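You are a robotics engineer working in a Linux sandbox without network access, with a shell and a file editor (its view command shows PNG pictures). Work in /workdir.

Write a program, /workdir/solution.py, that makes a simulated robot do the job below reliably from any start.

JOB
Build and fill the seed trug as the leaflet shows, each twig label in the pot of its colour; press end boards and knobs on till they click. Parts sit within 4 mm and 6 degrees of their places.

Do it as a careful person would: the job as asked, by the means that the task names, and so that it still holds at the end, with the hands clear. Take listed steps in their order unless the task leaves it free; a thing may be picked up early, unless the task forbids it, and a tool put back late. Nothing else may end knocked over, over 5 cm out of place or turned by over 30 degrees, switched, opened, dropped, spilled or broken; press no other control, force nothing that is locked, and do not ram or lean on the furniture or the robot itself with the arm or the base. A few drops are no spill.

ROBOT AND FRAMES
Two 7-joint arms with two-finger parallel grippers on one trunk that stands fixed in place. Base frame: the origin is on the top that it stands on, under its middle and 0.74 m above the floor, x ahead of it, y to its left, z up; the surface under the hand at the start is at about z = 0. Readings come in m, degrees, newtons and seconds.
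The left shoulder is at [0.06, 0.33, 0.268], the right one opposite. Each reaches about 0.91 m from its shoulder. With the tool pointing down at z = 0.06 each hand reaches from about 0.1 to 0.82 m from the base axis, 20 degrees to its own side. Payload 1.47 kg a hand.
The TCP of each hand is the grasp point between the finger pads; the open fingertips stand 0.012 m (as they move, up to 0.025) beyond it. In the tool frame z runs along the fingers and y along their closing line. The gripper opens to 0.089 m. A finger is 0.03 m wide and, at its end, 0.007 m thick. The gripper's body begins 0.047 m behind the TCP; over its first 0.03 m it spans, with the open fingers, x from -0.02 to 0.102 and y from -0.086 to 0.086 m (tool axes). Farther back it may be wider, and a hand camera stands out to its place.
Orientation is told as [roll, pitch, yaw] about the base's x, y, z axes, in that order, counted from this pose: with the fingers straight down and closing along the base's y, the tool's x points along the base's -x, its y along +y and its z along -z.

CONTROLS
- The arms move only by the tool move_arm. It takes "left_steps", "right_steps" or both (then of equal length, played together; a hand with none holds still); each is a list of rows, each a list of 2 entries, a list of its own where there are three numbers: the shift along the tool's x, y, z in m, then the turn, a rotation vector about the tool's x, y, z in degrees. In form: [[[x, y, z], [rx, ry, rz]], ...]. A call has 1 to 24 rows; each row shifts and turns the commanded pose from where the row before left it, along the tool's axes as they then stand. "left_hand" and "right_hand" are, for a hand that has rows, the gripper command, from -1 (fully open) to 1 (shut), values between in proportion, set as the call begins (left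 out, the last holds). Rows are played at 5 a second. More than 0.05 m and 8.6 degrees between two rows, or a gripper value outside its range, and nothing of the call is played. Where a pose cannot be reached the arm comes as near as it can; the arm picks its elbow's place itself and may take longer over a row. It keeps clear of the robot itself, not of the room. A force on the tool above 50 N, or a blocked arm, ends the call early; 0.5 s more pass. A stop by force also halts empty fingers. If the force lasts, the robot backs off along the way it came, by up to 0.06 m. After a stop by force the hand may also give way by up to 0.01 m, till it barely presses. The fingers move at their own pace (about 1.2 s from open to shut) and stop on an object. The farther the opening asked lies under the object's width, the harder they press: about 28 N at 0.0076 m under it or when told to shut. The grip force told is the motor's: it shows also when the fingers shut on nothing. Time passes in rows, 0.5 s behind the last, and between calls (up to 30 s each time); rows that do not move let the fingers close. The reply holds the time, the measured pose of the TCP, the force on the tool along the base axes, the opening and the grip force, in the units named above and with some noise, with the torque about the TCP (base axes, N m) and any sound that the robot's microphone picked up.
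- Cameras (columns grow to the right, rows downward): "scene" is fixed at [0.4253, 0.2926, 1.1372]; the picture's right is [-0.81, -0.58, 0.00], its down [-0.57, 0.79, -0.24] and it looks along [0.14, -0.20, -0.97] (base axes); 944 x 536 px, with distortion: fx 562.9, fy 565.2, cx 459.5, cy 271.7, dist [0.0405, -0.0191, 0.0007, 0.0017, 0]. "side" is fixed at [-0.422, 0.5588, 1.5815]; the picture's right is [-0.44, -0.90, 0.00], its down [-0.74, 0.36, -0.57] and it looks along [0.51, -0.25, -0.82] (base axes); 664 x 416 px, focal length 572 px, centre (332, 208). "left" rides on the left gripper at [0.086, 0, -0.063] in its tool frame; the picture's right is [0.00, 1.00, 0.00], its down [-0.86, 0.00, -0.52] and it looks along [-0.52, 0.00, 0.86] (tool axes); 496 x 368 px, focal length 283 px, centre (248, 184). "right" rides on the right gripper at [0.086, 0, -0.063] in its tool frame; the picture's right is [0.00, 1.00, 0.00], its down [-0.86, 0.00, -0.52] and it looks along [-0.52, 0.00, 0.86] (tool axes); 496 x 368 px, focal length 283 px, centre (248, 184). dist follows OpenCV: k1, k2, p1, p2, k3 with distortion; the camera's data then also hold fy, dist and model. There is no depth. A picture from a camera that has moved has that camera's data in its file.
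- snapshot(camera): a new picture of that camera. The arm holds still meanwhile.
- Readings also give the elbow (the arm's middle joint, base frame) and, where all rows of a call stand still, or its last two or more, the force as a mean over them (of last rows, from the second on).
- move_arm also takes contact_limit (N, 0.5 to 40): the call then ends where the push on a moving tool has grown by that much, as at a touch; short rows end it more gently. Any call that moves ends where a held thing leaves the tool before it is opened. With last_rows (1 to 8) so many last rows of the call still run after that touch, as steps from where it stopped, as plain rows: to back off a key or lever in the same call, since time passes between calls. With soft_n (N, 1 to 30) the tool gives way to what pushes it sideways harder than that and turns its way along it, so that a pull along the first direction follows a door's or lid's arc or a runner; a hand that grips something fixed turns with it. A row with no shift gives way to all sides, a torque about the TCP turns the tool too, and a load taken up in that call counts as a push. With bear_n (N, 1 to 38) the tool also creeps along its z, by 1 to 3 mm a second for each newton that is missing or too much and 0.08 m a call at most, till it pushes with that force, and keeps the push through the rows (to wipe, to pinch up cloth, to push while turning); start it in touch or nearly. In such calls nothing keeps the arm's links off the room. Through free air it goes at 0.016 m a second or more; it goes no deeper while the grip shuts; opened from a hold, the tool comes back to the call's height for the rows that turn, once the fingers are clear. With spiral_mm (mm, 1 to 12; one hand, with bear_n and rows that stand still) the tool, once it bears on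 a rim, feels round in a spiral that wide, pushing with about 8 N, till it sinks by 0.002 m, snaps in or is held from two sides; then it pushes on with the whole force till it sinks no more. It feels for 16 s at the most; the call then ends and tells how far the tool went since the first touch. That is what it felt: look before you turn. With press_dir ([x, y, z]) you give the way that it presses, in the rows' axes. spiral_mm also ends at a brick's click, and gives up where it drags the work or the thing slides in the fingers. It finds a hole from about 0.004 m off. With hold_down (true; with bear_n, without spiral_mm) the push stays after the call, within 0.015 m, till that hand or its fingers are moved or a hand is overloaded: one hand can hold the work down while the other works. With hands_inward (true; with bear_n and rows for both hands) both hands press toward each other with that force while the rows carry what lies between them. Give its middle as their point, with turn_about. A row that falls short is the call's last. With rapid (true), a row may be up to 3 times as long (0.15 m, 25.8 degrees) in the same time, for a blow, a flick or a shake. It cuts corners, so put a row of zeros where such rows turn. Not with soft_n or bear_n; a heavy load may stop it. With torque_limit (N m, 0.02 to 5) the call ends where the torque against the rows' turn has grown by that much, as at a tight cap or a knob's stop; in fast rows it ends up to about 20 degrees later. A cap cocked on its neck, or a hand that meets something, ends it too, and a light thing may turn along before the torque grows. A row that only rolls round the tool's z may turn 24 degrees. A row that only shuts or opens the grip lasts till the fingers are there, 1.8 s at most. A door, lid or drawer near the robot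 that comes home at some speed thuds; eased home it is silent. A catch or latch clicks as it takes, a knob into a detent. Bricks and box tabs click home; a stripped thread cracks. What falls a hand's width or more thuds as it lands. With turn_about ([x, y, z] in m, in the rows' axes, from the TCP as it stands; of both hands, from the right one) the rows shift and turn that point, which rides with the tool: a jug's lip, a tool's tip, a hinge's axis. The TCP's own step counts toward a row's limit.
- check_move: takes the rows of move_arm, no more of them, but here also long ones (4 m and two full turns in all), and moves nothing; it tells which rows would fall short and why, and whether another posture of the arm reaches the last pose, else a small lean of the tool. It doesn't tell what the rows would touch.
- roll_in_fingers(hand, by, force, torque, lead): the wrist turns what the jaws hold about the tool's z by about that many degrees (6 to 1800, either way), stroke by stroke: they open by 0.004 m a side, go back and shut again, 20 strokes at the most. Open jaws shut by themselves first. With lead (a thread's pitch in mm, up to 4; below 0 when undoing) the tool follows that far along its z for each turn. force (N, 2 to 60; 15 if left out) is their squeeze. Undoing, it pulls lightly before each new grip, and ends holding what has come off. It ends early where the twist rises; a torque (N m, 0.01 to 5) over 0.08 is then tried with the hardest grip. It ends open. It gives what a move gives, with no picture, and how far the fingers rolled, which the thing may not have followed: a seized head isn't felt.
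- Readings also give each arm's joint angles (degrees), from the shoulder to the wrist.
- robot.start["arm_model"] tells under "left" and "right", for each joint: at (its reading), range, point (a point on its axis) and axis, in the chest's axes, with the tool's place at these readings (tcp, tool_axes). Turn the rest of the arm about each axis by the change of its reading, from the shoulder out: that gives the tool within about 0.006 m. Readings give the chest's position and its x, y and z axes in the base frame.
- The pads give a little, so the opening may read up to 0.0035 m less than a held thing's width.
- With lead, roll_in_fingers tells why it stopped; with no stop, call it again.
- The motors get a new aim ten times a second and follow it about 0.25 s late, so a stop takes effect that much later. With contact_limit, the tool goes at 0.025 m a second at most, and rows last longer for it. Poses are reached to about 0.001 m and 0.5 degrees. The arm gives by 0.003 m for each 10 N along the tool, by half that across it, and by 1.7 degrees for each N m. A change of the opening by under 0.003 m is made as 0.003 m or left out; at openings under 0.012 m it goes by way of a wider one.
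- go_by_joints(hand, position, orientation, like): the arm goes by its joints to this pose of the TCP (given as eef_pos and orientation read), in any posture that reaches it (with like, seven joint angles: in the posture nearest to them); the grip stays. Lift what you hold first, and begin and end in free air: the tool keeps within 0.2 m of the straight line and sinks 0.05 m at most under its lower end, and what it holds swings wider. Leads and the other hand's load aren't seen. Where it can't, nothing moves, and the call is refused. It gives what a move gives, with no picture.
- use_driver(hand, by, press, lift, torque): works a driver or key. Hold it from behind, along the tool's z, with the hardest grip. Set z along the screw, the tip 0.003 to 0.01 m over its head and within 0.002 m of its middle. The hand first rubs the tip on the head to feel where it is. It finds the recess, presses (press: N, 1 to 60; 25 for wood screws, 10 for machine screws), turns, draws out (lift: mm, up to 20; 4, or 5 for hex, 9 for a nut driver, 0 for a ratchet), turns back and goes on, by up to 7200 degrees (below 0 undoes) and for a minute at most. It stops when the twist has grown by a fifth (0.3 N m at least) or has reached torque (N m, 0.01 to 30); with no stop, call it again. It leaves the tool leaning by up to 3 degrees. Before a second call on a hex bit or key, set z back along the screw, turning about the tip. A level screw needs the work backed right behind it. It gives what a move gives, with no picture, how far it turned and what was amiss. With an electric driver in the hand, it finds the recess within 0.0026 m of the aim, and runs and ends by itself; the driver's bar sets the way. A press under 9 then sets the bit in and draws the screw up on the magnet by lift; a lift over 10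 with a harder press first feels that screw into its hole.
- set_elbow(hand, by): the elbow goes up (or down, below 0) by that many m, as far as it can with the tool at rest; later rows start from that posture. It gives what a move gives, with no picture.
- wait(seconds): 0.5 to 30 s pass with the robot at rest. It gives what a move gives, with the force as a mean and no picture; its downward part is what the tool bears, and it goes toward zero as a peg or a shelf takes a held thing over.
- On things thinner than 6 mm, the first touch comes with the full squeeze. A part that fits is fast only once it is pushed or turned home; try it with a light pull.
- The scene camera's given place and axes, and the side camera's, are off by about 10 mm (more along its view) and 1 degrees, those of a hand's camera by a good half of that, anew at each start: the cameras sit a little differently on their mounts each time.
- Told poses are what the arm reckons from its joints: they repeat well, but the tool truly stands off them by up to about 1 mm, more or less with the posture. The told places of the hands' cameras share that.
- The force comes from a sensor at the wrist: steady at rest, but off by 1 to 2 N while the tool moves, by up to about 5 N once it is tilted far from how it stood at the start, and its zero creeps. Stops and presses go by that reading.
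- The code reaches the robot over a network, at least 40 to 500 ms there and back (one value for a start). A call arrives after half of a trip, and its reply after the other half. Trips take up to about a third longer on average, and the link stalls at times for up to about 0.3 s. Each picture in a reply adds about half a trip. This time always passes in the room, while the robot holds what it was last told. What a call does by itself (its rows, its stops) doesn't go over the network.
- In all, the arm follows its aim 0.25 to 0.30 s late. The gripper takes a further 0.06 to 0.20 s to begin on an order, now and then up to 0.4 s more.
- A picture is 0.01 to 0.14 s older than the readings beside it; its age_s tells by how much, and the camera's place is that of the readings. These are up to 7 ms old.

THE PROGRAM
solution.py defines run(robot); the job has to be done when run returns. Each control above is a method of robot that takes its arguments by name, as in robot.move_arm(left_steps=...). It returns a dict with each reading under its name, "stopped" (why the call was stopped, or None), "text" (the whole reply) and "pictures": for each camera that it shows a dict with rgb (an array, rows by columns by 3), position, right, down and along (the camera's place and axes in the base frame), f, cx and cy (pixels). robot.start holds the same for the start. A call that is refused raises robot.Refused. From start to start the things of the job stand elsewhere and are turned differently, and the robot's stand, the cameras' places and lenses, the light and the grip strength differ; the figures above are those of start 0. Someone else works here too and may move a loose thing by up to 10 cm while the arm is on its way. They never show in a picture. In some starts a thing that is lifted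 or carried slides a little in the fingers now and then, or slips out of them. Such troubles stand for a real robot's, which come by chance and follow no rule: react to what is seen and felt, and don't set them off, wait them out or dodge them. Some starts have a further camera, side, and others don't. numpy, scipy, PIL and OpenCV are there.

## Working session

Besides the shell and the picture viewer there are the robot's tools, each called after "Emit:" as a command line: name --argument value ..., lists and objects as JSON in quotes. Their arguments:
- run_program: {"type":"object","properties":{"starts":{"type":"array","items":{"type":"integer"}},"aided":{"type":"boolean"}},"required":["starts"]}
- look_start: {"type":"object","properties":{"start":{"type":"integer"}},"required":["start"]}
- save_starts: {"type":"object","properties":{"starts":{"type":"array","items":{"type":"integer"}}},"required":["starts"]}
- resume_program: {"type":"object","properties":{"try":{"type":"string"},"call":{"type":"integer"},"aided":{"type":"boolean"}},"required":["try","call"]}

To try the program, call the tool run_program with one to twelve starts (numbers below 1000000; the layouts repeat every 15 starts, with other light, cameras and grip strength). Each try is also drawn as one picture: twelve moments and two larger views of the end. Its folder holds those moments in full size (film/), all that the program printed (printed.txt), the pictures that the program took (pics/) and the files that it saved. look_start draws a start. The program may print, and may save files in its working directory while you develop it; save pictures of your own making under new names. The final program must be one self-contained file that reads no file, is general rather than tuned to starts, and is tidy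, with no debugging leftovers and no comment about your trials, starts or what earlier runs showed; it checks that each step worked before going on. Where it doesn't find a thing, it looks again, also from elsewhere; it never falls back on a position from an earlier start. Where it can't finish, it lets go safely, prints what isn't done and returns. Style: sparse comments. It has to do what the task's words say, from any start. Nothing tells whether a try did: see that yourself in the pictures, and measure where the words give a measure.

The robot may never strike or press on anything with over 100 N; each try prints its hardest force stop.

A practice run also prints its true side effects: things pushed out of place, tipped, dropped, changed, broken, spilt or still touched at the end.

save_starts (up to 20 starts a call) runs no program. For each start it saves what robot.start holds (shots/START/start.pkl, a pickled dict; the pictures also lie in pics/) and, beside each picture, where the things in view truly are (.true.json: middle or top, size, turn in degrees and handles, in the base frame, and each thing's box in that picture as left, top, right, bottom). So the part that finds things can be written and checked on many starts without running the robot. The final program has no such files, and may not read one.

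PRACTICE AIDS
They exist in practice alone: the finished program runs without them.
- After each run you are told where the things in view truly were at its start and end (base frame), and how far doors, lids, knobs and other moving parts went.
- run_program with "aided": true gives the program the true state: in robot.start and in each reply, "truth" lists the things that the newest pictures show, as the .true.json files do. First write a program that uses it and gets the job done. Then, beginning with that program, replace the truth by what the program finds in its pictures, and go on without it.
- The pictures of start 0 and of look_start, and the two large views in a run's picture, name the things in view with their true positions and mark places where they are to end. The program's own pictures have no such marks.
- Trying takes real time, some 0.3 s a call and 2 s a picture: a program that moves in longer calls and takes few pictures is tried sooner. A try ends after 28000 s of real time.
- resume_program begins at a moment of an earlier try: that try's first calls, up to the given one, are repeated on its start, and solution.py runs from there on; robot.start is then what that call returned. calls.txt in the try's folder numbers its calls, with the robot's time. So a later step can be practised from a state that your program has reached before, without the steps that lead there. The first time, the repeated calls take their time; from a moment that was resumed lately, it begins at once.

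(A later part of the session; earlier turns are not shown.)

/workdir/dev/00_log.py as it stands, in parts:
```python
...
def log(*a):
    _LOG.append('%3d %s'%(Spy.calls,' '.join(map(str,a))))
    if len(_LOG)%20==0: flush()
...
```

Emit:
run_program --starts '[0,1,3]' --aided true

```text
start 0: the program ran to its end; ended at 962 s after 421 calls; force stops 0; side effects: tg knob0 is still touched; picture: runs/015_start0/film.png
truly, at the start (base frame, m): trug floor middle [0.509, 0.02, 0.016], turned 0.0 degrees; side slat middle [0.189, -0.046, 0.029], turned 174.0 degrees; side slat middle [0.183, -0.098, 0.029], turned 174.0 degrees; pot plate middle [0.772, -0.035, 0.012], turned 177.0 degrees; red thumb pot middle [0.835, 0.201, 0.023], turned 154.0 degrees; red twig label middle [0.207, 0.035, 0.049], turned 173.0 degrees; yellow thumb pot middle [0.1, 0.133, 0.023], turned -73.0 degrees; yellow twig label middle [0.088, 0.05, 0.049], turned 173.0 degrees; blue thumb pot middle [0.229, -0.213, 0.023], turned -89.0 degrees; blue twig label middle [0.286, 0.025, 0.049], turned 173.0 degrees; purple thumb pot middle [0.216, 0.153, 0.023], turned 89.0 degrees; purple twig label middle [0.128, 0.045, 0.049], turned 173.0 degrees; white thumb pot middle [0.503, 0.222, 0.023], turned 51.0 degrees; white twig label middle [0.167, 0.04, 0.049], turned 173.0 degrees; green thumb pot middle [0.62, 0.287, 0.023], turned 168.0 degrees; green twig label middle [0.247, 0.03, 0.049], turned 173.0 degrees
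truly, at the end (base frame, m): trug floor middle [0.51, 0.02, 0.016], turned 0.0 degrees; side slat middle [0.511, 0.09, 0.033], turned 180.0 degrees; side slat middle [0.511, -0.051, 0.033], turned -180.0 degrees; pot plate middle [0.511, 0.019, 0.035], turned -180.0 degrees; red thumb pot middle [0.577, -0.014, 0.037], turned 138.0 degrees; red twig label middle [0.576, -0.017, 0.07], turned -105.0 degrees; yellow thumb pot middle [0.511, -0.016, 0.037], turned -135.0 degrees; yellow twig label middle [0.512, -0.014, 0.07], turned -150.0 degrees; blue thumb pot middle [0.446, -0.016, 0.037], turned -105.0 degrees; blue twig label middle [0.445, -0.015, 0.07], turned 142.0 degrees; purple thumb pot middle [0.216, 0.153, 0.023], turned 89.0 degrees; purple twig label middle [0.128, 0.044, 0.049], turned 173.0 degrees; white thumb pot middle [0.503, 0.222, 0.023], turned 51.0 degrees; white twig label middle [0.167, 0.039, 0.049], turned 173.0 degrees; green thumb pot middle [0.446, 0.055, 0.037], turned 167.0 degrees; green twig label middle [0.446, 0.054, 0.07], turned 150.0 degrees
250 the right arm fell short
257 the white pot is not where it was
421 no free way for the right arm
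Traceback (most recent call last):
  File "solution.py", line 1741, in run
    for h in b.hands: h.park()
                      ~~~~~~^^
  File "solution.py", line 1089, in park
    raise Barred(f"the {self.name} arm cannot get out of the way")
<run_path>.Barred: the right arm cannot get out of the way

real 639 s cpu 130 s

start 1: the program ran to its end; ended at 1094 s after 462 calls; force stops 0; side effects: none; picture: runs/015_start1/film.png
truly, at the start (base frame, m): trug floor middle [0.496, 0.037, 0.016], turned 174.0 degrees; side slat middle [0.193, -0.119, 0.029], turned 171.0 degrees; side slat middle [0.185, -0.17, 0.029], turned 171.0 degrees; pot plate middle [0.755, -0.022, 0.012], turned 180.0 degrees; red thumb pot middle [0.859, 0.095, 0.023], turned -100.0 degrees; red twig label middle [0.247, -0.037, 0.049], turned -180.0 degrees; yellow thumb pot middle [0.459, 0.231, 0.023], turned -129.0 degrees; yellow twig label middle [0.127, -0.038, 0.049], turned -180.0 degrees; blue thumb pot middle [0.276, 0.287, 0.023], turned -94.0 degrees; blue twig label middle [0.327, -0.037, 0.049], turned -180.0 degrees; purple thumb pot middle [0.252, 0.16, 0.023], turned 23.0 degrees; purple twig label middle [0.167, -0.038, 0.049], turned -180.0 degrees; white thumb pot middle [0.668, 0.266, 0.023], turned -144.0 degrees; white twig label middle [0.207, -0.038, 0.049], turned -180.0 degrees; green thumb pot middle [0.717, 0.145, 0.023], turned 153.0 degrees; green twig label middle [0.287, -0.037, 0.049], turned -180.0 degrees
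truly, at the end (base frame, m): trug floor middle [0.497, 0.037, 0.016], turned 175.0 degrees; side slat middle [0.491, -0.033, 0.033], turned 175.0 degrees; side slat middle [0.503, 0.107, 0.033], turned 175.0 degrees; pot plate middle [0.497, 0.037, 0.035], turned 175.0 degrees; red thumb pot middle [0.561, -0.002, 0.037], turned -121.0 degrees; red twig label middle [0.561, -0.001, 0.07], turned -124.0 degrees; yellow thumb pot middle [0.495, 0.003, 0.037], turned 166.0 degrees; yellow twig label middle [0.495, 0.003, 0.07], turned -110.0 degrees; blue thumb pot middle [0.301, 0.312, 0.02], turned -64.0 degrees; blue twig label middle [0.327, -0.037, 0.049], turned -180.0 degrees; purple thumb pot middle [0.567, 0.067, 0.037], turned -162.0 degrees; purple twig label middle [0.567, 0.067, 0.07], turned -169.0 degrees; white thumb pot middle [0.499, 0.071, 0.037], turned -147.0 degrees; white twig label middle [0.499, 0.071, 0.07], turned -155.0 degrees; green thumb pot middle [0.435, 0.078, 0.037], turned 101.0 degrees; green twig label middle [0.435, 0.079, 0.07], turned -139.0 degrees
225 the fingers missed the blue pot
456 no free way for the left arm
real 701 s cpu 123 s

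start 3: the program ran to its end; ended at 614 s after 215 calls; force stops 0; side effects: tg pot green is still touched; picture: runs/015_start3/film.png
truly, at the start (base frame, m): trug floor middle [0.456, 0.104, 0.016], turned -88.0 degrees; side slat middle [0.192, -0.037, 0.029], turned 179.0 degrees; side slat middle [0.191, -0.089, 0.029], turned 179.0 degrees; pot plate middle [0.737, 0.013, 0.012], turned -165.0 degrees; red thumb pot middle [0.867, 0.168, 0.023], turned -97.0 degrees; red twig label middle [0.196, 0.066, 0.049], turned -179.0 degrees; yellow thumb pot middle [0.236, 0.156, 0.023], turned 157.0 degrees; yellow twig label middle [0.076, 0.064, 0.049], turned -179.0 degrees; blue thumb pot middle [0.13, -0.196, 0.023], turned 86.0 degrees; blue twig label middle [0.276, 0.067, 0.049], turned -179.0 degrees; purple thumb pot middle [0.221, 0.276, 0.023], turned 23.0 degrees; purple twig label middle [0.116, 0.065, 0.049], turned -179.0 degrees; white thumb pot middle [0.737, 0.19, 0.023], turned -103.0 degrees; white twig label middle [0.156, 0.066, 0.049], turned -179.0 degrees; green thumb pot middle [0.602, 0.192, 0.023], turned -141.0 degrees; green twig label middle [0.236, 0.067, 0.049], turned -179.0 degrees
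truly, at the end (base frame, m): trug floor middle [0.455, 0.105, 0.016], turned -87.0 degrees; side slat middle [0.526, 0.107, 0.033], turned -87.0 degrees; side slat middle [0.385, 0.101, 0.033], turned -87.0 degrees; pot plate middle [0.737, 0.013, 0.012], turned -165.0 degrees; red thumb pot middle [0.487, 0.171, 0.037], turned -36.0 degrees; red twig label middle [0.196, 0.066, 0.049], turned -179.0 degrees; yellow thumb pot middle [0.236, 0.156, 0.023], turned 157.0 degrees; yellow twig label middle [0.076, 0.064, 0.049], turned -179.0 degrees; blue thumb pot middle [0.13, -0.196, 0.023], turned 92.0 degrees; blue twig label middle [0.276, 0.067, 0.049], turned -179.0 degrees; purple thumb pot middle [0.221, 0.276, 0.023], turned 23.0 degrees; purple twig label middle [0.116, 0.065, 0.049], turned -179.0 degrees; white thumb pot middle [0.419, 0.103, 0.037], turned -162.0 degrees; white twig label middle [0.156, 0.066, 0.049], turned -179.0 degrees; green thumb pot middle [0.151, 0.669, 0.287], turned -62.0 degrees; green twig label middle [0.236, 0.067, 0.049], turned -179.0 degrees
125 the right arm fell short
155 the right arm fell short
168 the blue pot slipped out of the left hand
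176 the right arm fell short
209 the green pot cannot be put in as it is held
real 409 s cpu 95 s
```

```bash
cd /workdir && cat > brief.sh <<'E'
#!/bin/bash
grep -E " pick |LEFT|PRESSED|AFTER|TROUBLE|spira|heard|find_again|NONE|post_watcher False|left the|missing" runs/$1*/log.txt | sed -E 's/np.float64\(([0-9]\.[0-9]{0,2})[0-9]*\)/\1/; s/ cpu[0-9.]+//' | cut -c1-${2:-170}
E
chmod +x brief.sh; ./brief.sh 015_start0 | tail -n +10
```

```text
 52 AFTER end board [0.0 1.1 -0.3 | 0.1 0.2 0.0] (0.87, 99)
 59 pick end board right tilt 0 (521.8 -161.7 113.1 y-174.3 l0.3)
 63 route NONE
 63 route NONE
 70 LEFT [0.0 0.2 -2.2 | -0.2 -0.3 -0.1]
 75   . move r 6 bear_=38 t233 [406.1, 23.8, 102.2] F [-12.1, -9.8, 36.9] w9.9 q [40, 14, 5, 121, -2, 44, -43] heard: snap
 75 PRESSED True [3.8 1.1 13.3 | -0.5 0.2 -0.2]
 81 AFTER end board [-0.4 1.8 0.9 | 0.5 0.3 0.6] (0.81, 121)
 82 route NONE
 86 find_again blue pot True (226.2 -216.9 -0.0 y0.9 l0.0)
 89 pick slat left tilt 0 (179.9 -98.3 82.0 y174.0 l0.3)
102 LEFT [0.2 -0.4 -0.1 | -0.3 -0.0 0.1]
108 AFTER slat [-0.3 -0.9 0.7 | -1.6 -0.0 0.1] (0.95, 134)
114 pick slat left tilt 0 (185.9 -47.1 81.9 y173.7 l0.3)
125 LEFT [0.5 -0.5 -0.3 | -0.0 -0.1 -0.0]
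131 AFTER slat [2.1 0.5 0.6 | -1.8 0.0 -0.1] (0.90, 107)
137 pick pot plate right tilt 15 (771.1 -35.3 79.1 y176.9 l0.1)
153 LEFT [-0.2 -0.2 0.7 | 0.0 0.1 0.4]
155 find_again end rack False (518.2 -136.1 0.4 y5.3 l0.1)
159 AFTER pot plate [0.4 -1.0 -0.8 | -1.2 0.1 -0.3] (0.85, 295)
162 find_again red pot True (830.3 202.1 0.0 y-4.8 l0.0)
165 pick red pot left tilt 20 (830.2 201.2 70.1 y164.9 l0.1)
183 LEFT [0.7 0.4 -0.5 | -0.2 0.2 -0.1]
189 AFTER red pot [-2.4 1.6 0.3 | 0.2 0.6 -0.3] (0.94, 52)
190 route NONE
195 find_again purple pot True (216.1 153.2 -0.0 y0.8 l0.0)
198 pick yellow pot right tilt 0 (99.2 134.5 70.2 y149.6 l0.0)
206 find_again slat rack False (184.1 -73.0 0.1 y173.9 l0.0)
209 find_again slat rack False (184.1 -73.0 0.1 y173.9 l0.0)
209 find_again blue pot False (233.3 -207.5 -0.2 y1.2 l0.0)
211 LEFT [0.5 -0.0 -0.2 | 0.3 -0.0 -0.0]
213 find_again slat rack False (184.1 -73.0 0.1 y173.9 l0.0)
213 find_again blue pot False (233.3 -207.5 -0.2 y1.2 l0.0)
217 AFTER yellow pot [-2.4 0.3 -1.5 | 0.3 1.9 -0.2] (0.84, 71)
218 route NONE
222 find_again leaflet False (489.1 -283.7 -0.2 y178.7 l0.0)
222 find_again blue pot True (224.3 -212.3 -0.2 y1.1 l0.0)
224 find_again leaflet False (489.1 -283.7 -0.2 y178.7 l0.0)
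227 pick blue pot left tilt 0 (225.3 -213.1 69.7 y-178.9 l0.0)
235 find_again leaflet False (489.1 -283.7 -0.2 y178.7 l0.0)
238 find_again leaflet False (489.1 -283.7 -0.2 y178.7 l0.0)
240 LEFT [1.2 0.1 0.2 | -0.3 0.2 -0.0]
242 find_again leaflet False (489.1 -283.7 -0.2 y178.7 l0.0)
246 AFTER blue pot [0.2 -0.9 -1.3 | -1.1 -0.5 0.2] (0.48, 56)
250 TROUBLE the right arm fell short
257 find_again white pot False (503.5 223.4 0.2 y-0.0 l0.0)
257 TROUBLE the white pot is not where it was
262 find_again green pot True (617.2 286.4 -0.0 y-0.5 l0.0)
265 pick green pot left tilt 0 (618.0 286.5 69.6 y-179.8 l0.1)
277 LEFT [1.0 -0.7 -0.9 | 0.2 -0.1 0.0]
283 AFTER green pot [-0.7 1.0 -0.7 | 2.0 2.2 0.2] (0.70, 71)
289 pick red label left tilt 0 (201.6 34.1 75.4 y173.0 l0.0)
305 LEFT [0.3 0.2 -3.6 | -0.1 0.2 -0.0]
311 AFTER red label [0.8 -0.3 -1.0 | -1.6 0.6 0.0] (0.90, 74)
317 pick yellow label right tilt 0 (87.7 49.8 75.5 y172.9 l0.2)
322 route NONE
327 find_again knob True (158.8 -193.9 0.0 y-0.4 l0.0)
331 LEFT [-0.1 -0.4 -3.7 | -0.1 -0.0 -0.0]
337 AFTER yellow label [0.9 0.8 0.7 | -0.8 -2.4 0.1] (0.91, 78)
340 find_again knob True (143.2 -211.0 0.0 y2.0 l0.0)
343 pick blue label right tilt 0 (285.9 24.7 75.2 y-157.1 l0.2)
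345 route NONE
354 LEFT [0.2 -0.4 -2.7 | 0.0 0.3 0.0]
360 AFTER blue label [1.4 0.3 -0.1 | 0.0 0.3 -0.1] (0.88, 78)
363 find_again knob True (143.4 -211.3 -0.2 y1.1 l0.0)
366 pick green label right tilt 0 (245.8 29.7 74.9 y-172.2 l0.0)
372 find_again label holder False (187.0 37.2 0.2 y172.8 l0.1)
375 find_again label holder False (187.0 37.2 0.2 y172.8 l0.1)
377 LEFT [0.8 0.2 -3.8 | 0.1 0.2 0.0]
383 AFTER green label [-2.5 0.2 3.2 | 0.7 -0.0 -0.0] (0.79, 79)
386 find_again handle True (767.9 -158.1 -0.3 y0.7 l0.0)
391 pick handle right tilt 10 (768.8 -157.6 49.6 y-179.0 l0.1)
398 find_again leaflet False (494.9 -285.4 -0.1 y-179.7 l0.1)
401 find_again leaflet False (494.9 -285.4 -0.1 y-179.7 l0.1)
404 find_again leaflet False (494.9 -285.4 -0.1 y-179.7 l0.1)
407 LEFT [1.3 -0.3 0.3 | -0.2 0.3 0.1]
409 find_again leaflet False (494.9 -285.4 -0.1 y-179.7 l0.1)
413 AFTER handle [-0.4 -1.0 -1.2 | -5.1 -0.3 0.1] (0.74, 139)
416 find_again leaflet False (494.9 -285.4 -0.1 y-179.7 l0.1)
416 find_again knob True (143.7 -210.6 -0.1 y0.1 l0.0)
419 pick knob right tilt 0 (349.9 -66.7 50.1 y164.4 l0.4)
419 route NONE
421 route NONE
421 TROUBLE no free way for the right arm
421 route NONE
```

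View /workdir/runs/015_start1/film.png

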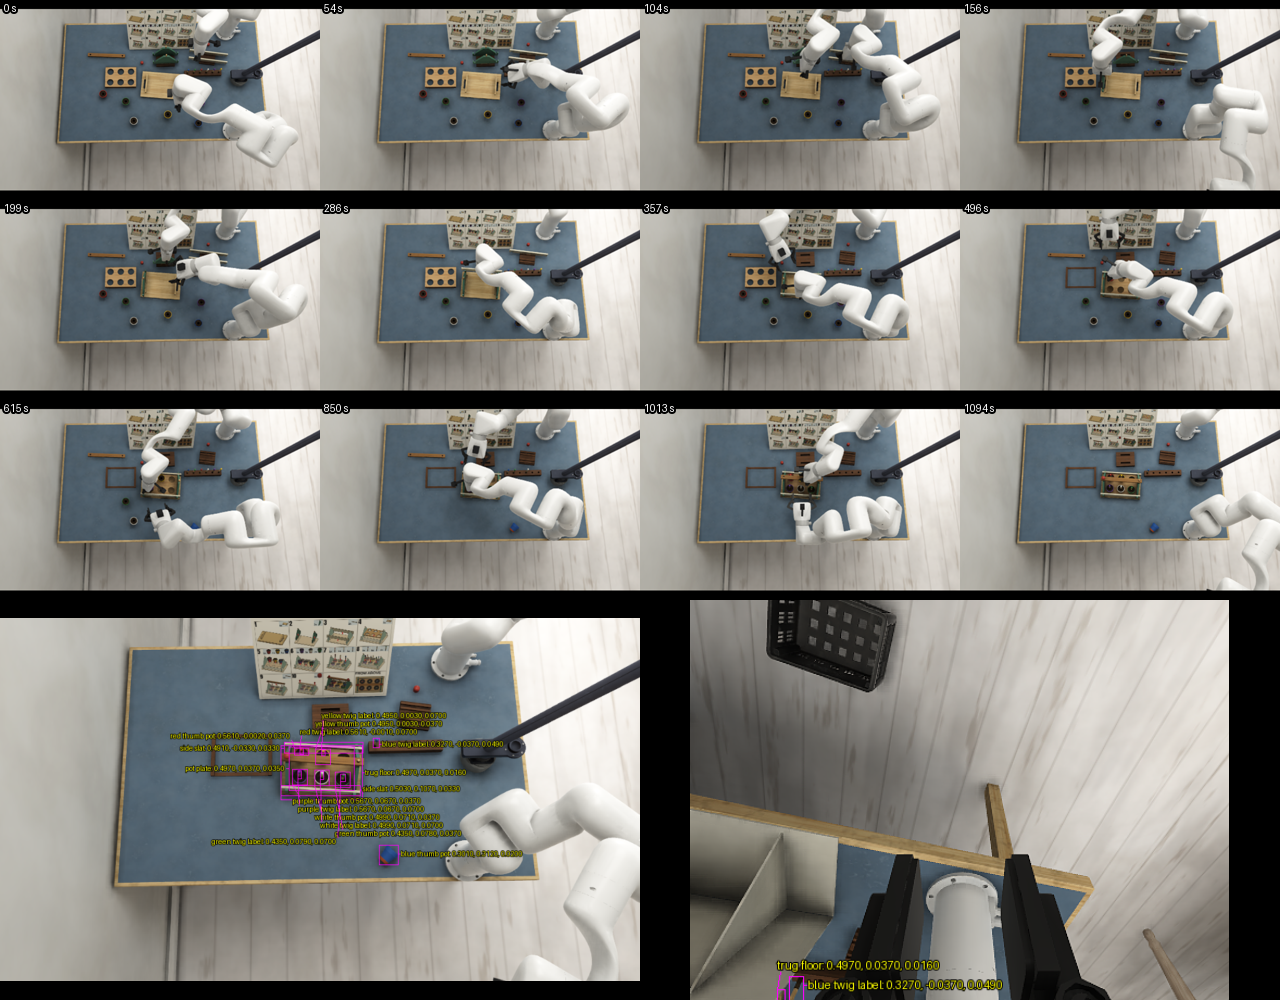

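```bash
cd /workdir && wc -l src/*.py dev/*.py && cat src/10_geometry.py src/20_arm.py
```

```text
  179 src/10_geometry.py
  116 src/20_arm.py
  219 src/30_shapes.py
  305 src/40_sight.py
  272 src/50_hand.py
  258 src/60_bench.py
   95 src/70_grips.py
  203 src/80_job.py
   71 dev/00_log.py
   26 dev/exp.py
   14 dev/park.py
    7 dev/survey.py
 1765 total
"""Builds and fills the seed trug: finds each part by sight, fits it by sight and feel, and checks it."""
import contextlib
import copy
import itertools

import cv2
import numpy as np
from scipy.optimize import linear_sum_assignment
from scipy.spatial.transform import Rotation

MM = 0.001
UP = np.array([0.0, 0.0, 1.0])
CHANCE = np.random.default_rng(0)


class Trouble(Exception):
    """A step did not work."""


# ---------------------------------------------------------------- poses and boxes

def shift(x=0.0, y=0.0, z=0.0):
    pose = np.eye(4)
    pose[:3, 3] = x, y, z
    return pose


def turn(axis, degrees):
    pose = np.eye(4)
    i, j = {"x": (1, 2), "y": (2, 0), "z": (0, 1)}[axis]
    c, s = np.cos(np.radians(degrees)), np.sin(np.radians(degrees))
    pose[i, i], pose[i, j], pose[j, i], pose[j, j] = c, -s, s, c
    return pose


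def flat(x, y, z, yaw=0.0):
    return shift(x, y, z) @ turn("z", yaw)


def twist(six):
    """The pose for a shift and a rotation vector, or one pose for each of many."""
    six = np.asarray(six, float)
    pose = np.tile(np.eye(4), six.shape[:-1] + (1, 1))
    pose[..., :3, 3], pose[..., :3, :3] = six[..., :3], Rotation.from_rotvec(six[..., 3:]).as_matrix()
    return pose


def untwist(pose):
    return np.r_[pose[:3, 3], Rotation.from_matrix(pose[:3, :3]).as_rotvec()]


def inverse(pose):
    return np.linalg.inv(pose)


def apply(pose, points):
    return np.asarray(points) @ pose[:3, :3].T + pose[:3, 3]


def unit(v):
    return v / (np.linalg.norm(v, axis=-1, keepdims=True) + 1e-12)


def yaw_of(pose):
    return np.degrees(np.arctan2(pose[1, 0], pose[0, 0]))


def lean_of(pose):
    return np.degrees(np.arccos(np.clip(pose[2, 2], -1, 1)))


def apart(a, b):
    return np.linalg.norm(a[:3, 3] - b[:3, 3])


def angle_between(a, b):
    return np.degrees(Rotation.from_matrix(a[:3, :3].T @ b[:3, :3]).magnitude())


def raised(pose, by):
    return shift(z=by) @ pose


CORNERS = np.array(list(itertools.product((-1, 1), repeat=3)), float)


class Boxes:
    """Oriented boxes, each rounded off by a radius."""

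    def __init__(self, poses=(), halves=(), radii=()):
        self.poses = np.reshape(poses, (-1, 4, 4))
        self.halves = np.reshape(halves, (-1, 3))
        self.radii = np.reshape(radii, -1)

    def __len__(self):
        return len(self.poses)

    def __add__(self, other):
        return join([self, other])

    def at(self, poses):
        """Copies of the boxes at one pose or at each of many."""
        poses = np.reshape(poses, (-1, 1, 4, 4))
        return Boxes(poses @ self.poses, np.tile(self.halves, (len(poses), 1)), np.tile(self.radii, len(poses)))

    def grown(self, by):
        return Boxes(self.poses, self.halves, self.radii + by)

    def extents(self):
        return np.einsum("nij,nj->ni", abs(self.poses[:, :3, :3]), self.halves) + self.radii[:, None]

    def corners(self):
        local = CORNERS * (self.halves + self.radii[:, None])[:, None]
        return local @ self.poses[:, :3, :3].transpose(0, 2, 1) + self.poses[:, None, :3, 3]

    def bottom(self):
        return self.poses[:, 2, 3] - self.extents()[:, 2]

    def gaps(self, other, most=0.05):
        """For each box, a lower bound of its distance from the other boxes."""
        gaps = np.full(len(self), most)
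        offset = other.poses[None, :, :3, 3] - self.poses[:, None, :3, 3]
        near = (abs(offset) < self.extents()[:, None] + other.extents()[None] + most).all(2)
        i, j = np.nonzero(near)
        if not len(i):
            return gaps
        mine = self.poses[i, :3, :3].transpose(0, 2, 1)
        theirs = other.poses[j, :3, :3].transpose(0, 2, 1)
        offset = offset[i, j]
        crossed = np.cross(mine[:, :, None], theirs[:, None]).reshape(-1, 9, 3)
        axes = unit(np.concatenate([mine, theirs, crossed, offset[:, None]], 1))
        across = axes.transpose(0, 2, 1)
        room = (abs(offset[:, None] @ across) - self.halves[i, None] @ abs(mine @ across)
                - other.halves[j, None] @ abs(theirs @ across))[:, 0]
        room[abs(axes).sum(2) < 0.5] = -1.0
        np.minimum.at(gaps, i, room.max(1) - self.radii[i] - other.radii[j])
        return gaps

    def hide(self, eye, points):
        """Which points the boxes hide from the eye."""
        if not len(self) or not len(points):
            return np.zeros(len(points), bool)
        low, high = np.minimum(points.min(0), eye), np.maximum(points.max(0), eye)
        centres, extents = self.poses[:, :3, 3], self.extents()
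        near = ((centres + extents > low) & (centres - extents < high)).all(1)
        axes = self.poses[near, :3, :3]
        start = (points[None] - centres[near, None]) @ axes
        way = (eye - points)[None] @ axes + 1e-12
        half = (self.halves + self.radii[:, None])[near, None]
        a, b = (-half - start) / way, (half - start) / way
        return (np.minimum(a, b).max(2).clip(0) < np.maximum(a, b).min(2).clip(None, 1)).any(0)


def join(groups):
    groups = [Boxes(), *groups]
    return Boxes(*(np.concatenate([getattr(g, part) for g in groups]) for part in ("poses", "halves", "radii")))


# Sizes of shapes are written in mm.

def block(x0, x1, y0, y1, z0, z1):
    low, high = np.array([x0, y0, z0]) * MM, np.array([x1, y1, z1]) * MM
    return Boxes(shift(*(low + high) / 2), abs(high - low) / 2, 0.0)


def bar(a, b, width=0.0, depth=0.0, radius=0.0):
    a, b = np.array(a) * MM, np.array(b) * MM
    along = unit(b - a)
    side = unit(np.cross(along, np.eye(3)[abs(along).argmin()]))
    pose = shift(*(a + b) / 2)
    pose[:3, :3] = np.stack([np.cross(side, along), side, along], 1)
    return Boxes(pose, [width * MM / 2, depth * MM / 2, np.linalg.norm(b - a) / 2], radius * MM)


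def drum(radius, z0, z1, sides=8):
    half = radius * np.tan(np.pi / sides)
    return block(-radius, radius, -half, half, z0, z1).at([turn("z", 360 * k / sides) for k in range(sides // 2)])


# ---------------------------------------------------------------- the robot's body

HANDS = ("left", "right")
FULL_OPENING = 0.0888
LINKS = np.array([[0, 0, 0], [0, 0, 0], [0, 0, 293], [52.5, 0, 0], [-77.5, 0, 342.5], [0, 0, 0], [-76, 0, 97]]) * MM
TOOL = shift(z=0.1498) @ turn("z", 180)
FINGERS_DOWN = turn("y", 180)
LENS = shift(0.086, 0, -0.063) @ turn("y", -31.1) @ turn("z", 90)
LINK_BOXES = {
    1: bar((0, -45, 0), (0, 45, 0), radius=62) + bar((0, 0, 0), (20, 0, 250), radius=60),
    3: join([bar((0, -45, 0), (0, 45, 0), radius=52), bar((0, 0, 0), (-77, 0, 120), radius=52),
             bar((-77, 0, 120), (-77, 0, 230), radius=47)]),
    4: bar((0, 0, -110), (0, 0, 0), depth=45, radius=45),
    5: bar((0, -40, 0), (0, 40, 0), radius=47) + bar((-76, 0, 5), (-76, 0, 65), radius=45),
}
MAST = join([drum(52, 0, 50), block(-130, 45, -32, 32, 0, 125), block(-65, -20, -22, 22, 0, 1000),
             block(-110, 80, -70, 70, 680, 1000)])
COLUMN = drum(80, 0, 16) + drum(62, 0, 300)
PALM = join([block(-23, 23, -53, 53, -77, -45), block(-31, 31, -53, 53, -115, -77),
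             block(-38, 38, -53, 53, -180, -115), block(-58, -30, -18, 18, -119, -79)])
CAMERA_BODY = block(72, 104, -14, 14, -96, -58) + bar((34, 0, -122), (82, 0, -88), 9, 9)


def finger_swing(opening):
    return np.arcsin((opening / 2 - 0.0089) / 0.055)


def tip_reach(opening):
    """How far the fingertips stand beyond the TCP."""
    return 0.055 * np.cos(finger_swing(opening)) - 0.030


def finger_boxes(opening):
    y, tip = opening / 2 / MM, tip_reach(opening) / MM
    swing = finger_swing(opening) + np.radians(26)
    knuckle = (0, 35 + 47 * np.sin(swing), -90 + 47 * np.cos(swing))
    finger = join([block(-15.3, 15.3, y, y + 7, tip - 38, tip), block(-10, 10, y, y + 14, tip - 38, tip - 13),
                   block(-15, 15, y + 1, y + 19, tip - 54, tip - 38),
                   bar((0, y + 14, tip - 48), knuckle, 8, 0, radius=7), bar(knuckle, (0, 35, -90), radius=8)])
    return finger.at([np.eye(4), turn("z", 180)])


def hand_boxes(opening):
    return finger_boxes(opening) + PALM + CAMERA_BODY


class Arm:
    """Kinematics of one arm; joint angles in degrees, many postures at a time."""

    def __init__(self, model, chest):
        self.shoulder = np.array(model["point"][0]) + chest
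        self.sign = np.sign(model["axis"][0][2])
        self.limits = np.array(model["range"]) + [[8, -8], [8, -8], [8, -8], [36, -25], [8, -8], [8, -8], [12, -12]]
        self.column = COLUMN.at(shift(*self.shoulder[:2]))

    def frames(self, joints):
        joints = np.radians(np.reshape(joints, (-1, 7)))
        pose, frames = shift(*self.shoulder), []
        for k in range(7):
            i, j, angle = (2, 0, joints[:, k]) if k % 2 else (0, 1, self.sign * joints[:, k])
            step = np.tile(shift(*LINKS[k]), (len(joints), 1, 1))
            step[:, i, i] = step[:, j, j] = np.cos(angle)
            step[:, j, i], step[:, i, j] = np.sin(angle), -np.sin(angle)
            pose = pose @ step
            frames.append(pose)
        return frames + [pose @ TOOL]

    def tool(self, joints):
        return self.frames(joints)[-1]

    def links(self, joints):
        """The links' boxes, one group for each link."""
        frames = self.frames(joints)
        return [boxes.at(frames[k]) for k, boxes in LINK_BOXES.items()]

    def first_guess(self, poses):
        along = poses[:, :3, 2]
        knee = poses[:, :3, 3] - 0.2468 * along - self.shoulder
        bearing = np.arctan2(knee[:, 1], knee[:, 0])
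        pitch = np.arctan2(along[:, 0] * np.cos(bearing) + along[:, 1] * np.sin(bearing), along[:, 2]) % (2 * np.pi)
        out = np.hypot(knee[:, 0], knee[:, 1]) + 0.076 * np.cos(pitch)
        height = knee[:, 2] - 0.076 * np.sin(pitch)
        upper, fore = np.hypot(0.0525, 0.293), np.hypot(0.0775, 0.3425)
        bend = np.arccos(np.clip((out ** 2 + height ** 2 - upper ** 2 - fore ** 2) / (2 * upper * fore), -1, 0.98))
        lift = np.arctan2(out, height) - np.arctan2(fore * np.sin(bend), upper + fore * np.cos(bend))
        joints = np.zeros((len(poses), 7))
        joints[:, 0] = self.sign * np.degrees(bearing)
        joints[:, 1] = np.degrees(lift) - 10.2
        joints[:, 3] = np.degrees(bend) + 22.9
        joints[:, 5] = np.degrees(pitch) - joints[:, 1] - joints[:, 3]
        rest = self.tool(joints)[:, :3, :3].transpose(0, 2, 1) @ poses[:, :3, :3]
        joints[:, 6] = self.sign * np.degrees(np.arctan2(rest[:, 1, 0] - rest[:, 0, 1], rest[:, 0, 0] + rest[:, 1, 1]))
        return joints

    def solve(self, poses):
        """Elbow-up postures for the tool poses, and which of them can be taken."""
        poses = np.reshape(poses, (-1, 4, 4))
        joints = self.first_guess(poses)
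        for _ in range(9):
            frames = self.frames(joints)
            tool = frames[-1]
            error = np.c_[poses[:, :3, 3] - tool[:, :3, 3],
                          0.1 * np.cross(tool[:, :3, :3], poses[:, :3, :3], axis=1).sum(2)]
            axes = np.stack([f[:, :3, 1] if k % 2 else self.sign * f[:, :3, 2] for k, f in enumerate(frames[:7])], 1)
            levers = tool[:, None, :3, 3] - np.stack([f[:, :3, 3] for f in frames[:7]], 1)
            jacobian = np.concatenate([np.cross(axes, levers), 0.2 * axes], 2)
            ease = -np.radians(joints) * [0, 0, 0.7, 0, 0.2, 0, 0]
            wanted = error - (ease[:, None] @ jacobian)[:, 0]
            square = jacobian.transpose(0, 2, 1) @ jacobian + 2e-6 * np.eye(6)
            step = ease + (jacobian @ np.linalg.solve(square, wanted[..., None]))[..., 0]
            joints += np.degrees(step / np.maximum(1, abs(step).max(1, keepdims=True) / 0.5))
        joints = (joints + 180) % 360 - 180
        within = ((joints > self.limits[:, 0]) & (joints < self.limits[:, 1])).all(1)
        return joints, within & (abs(error).max(1) < 0.001)
```

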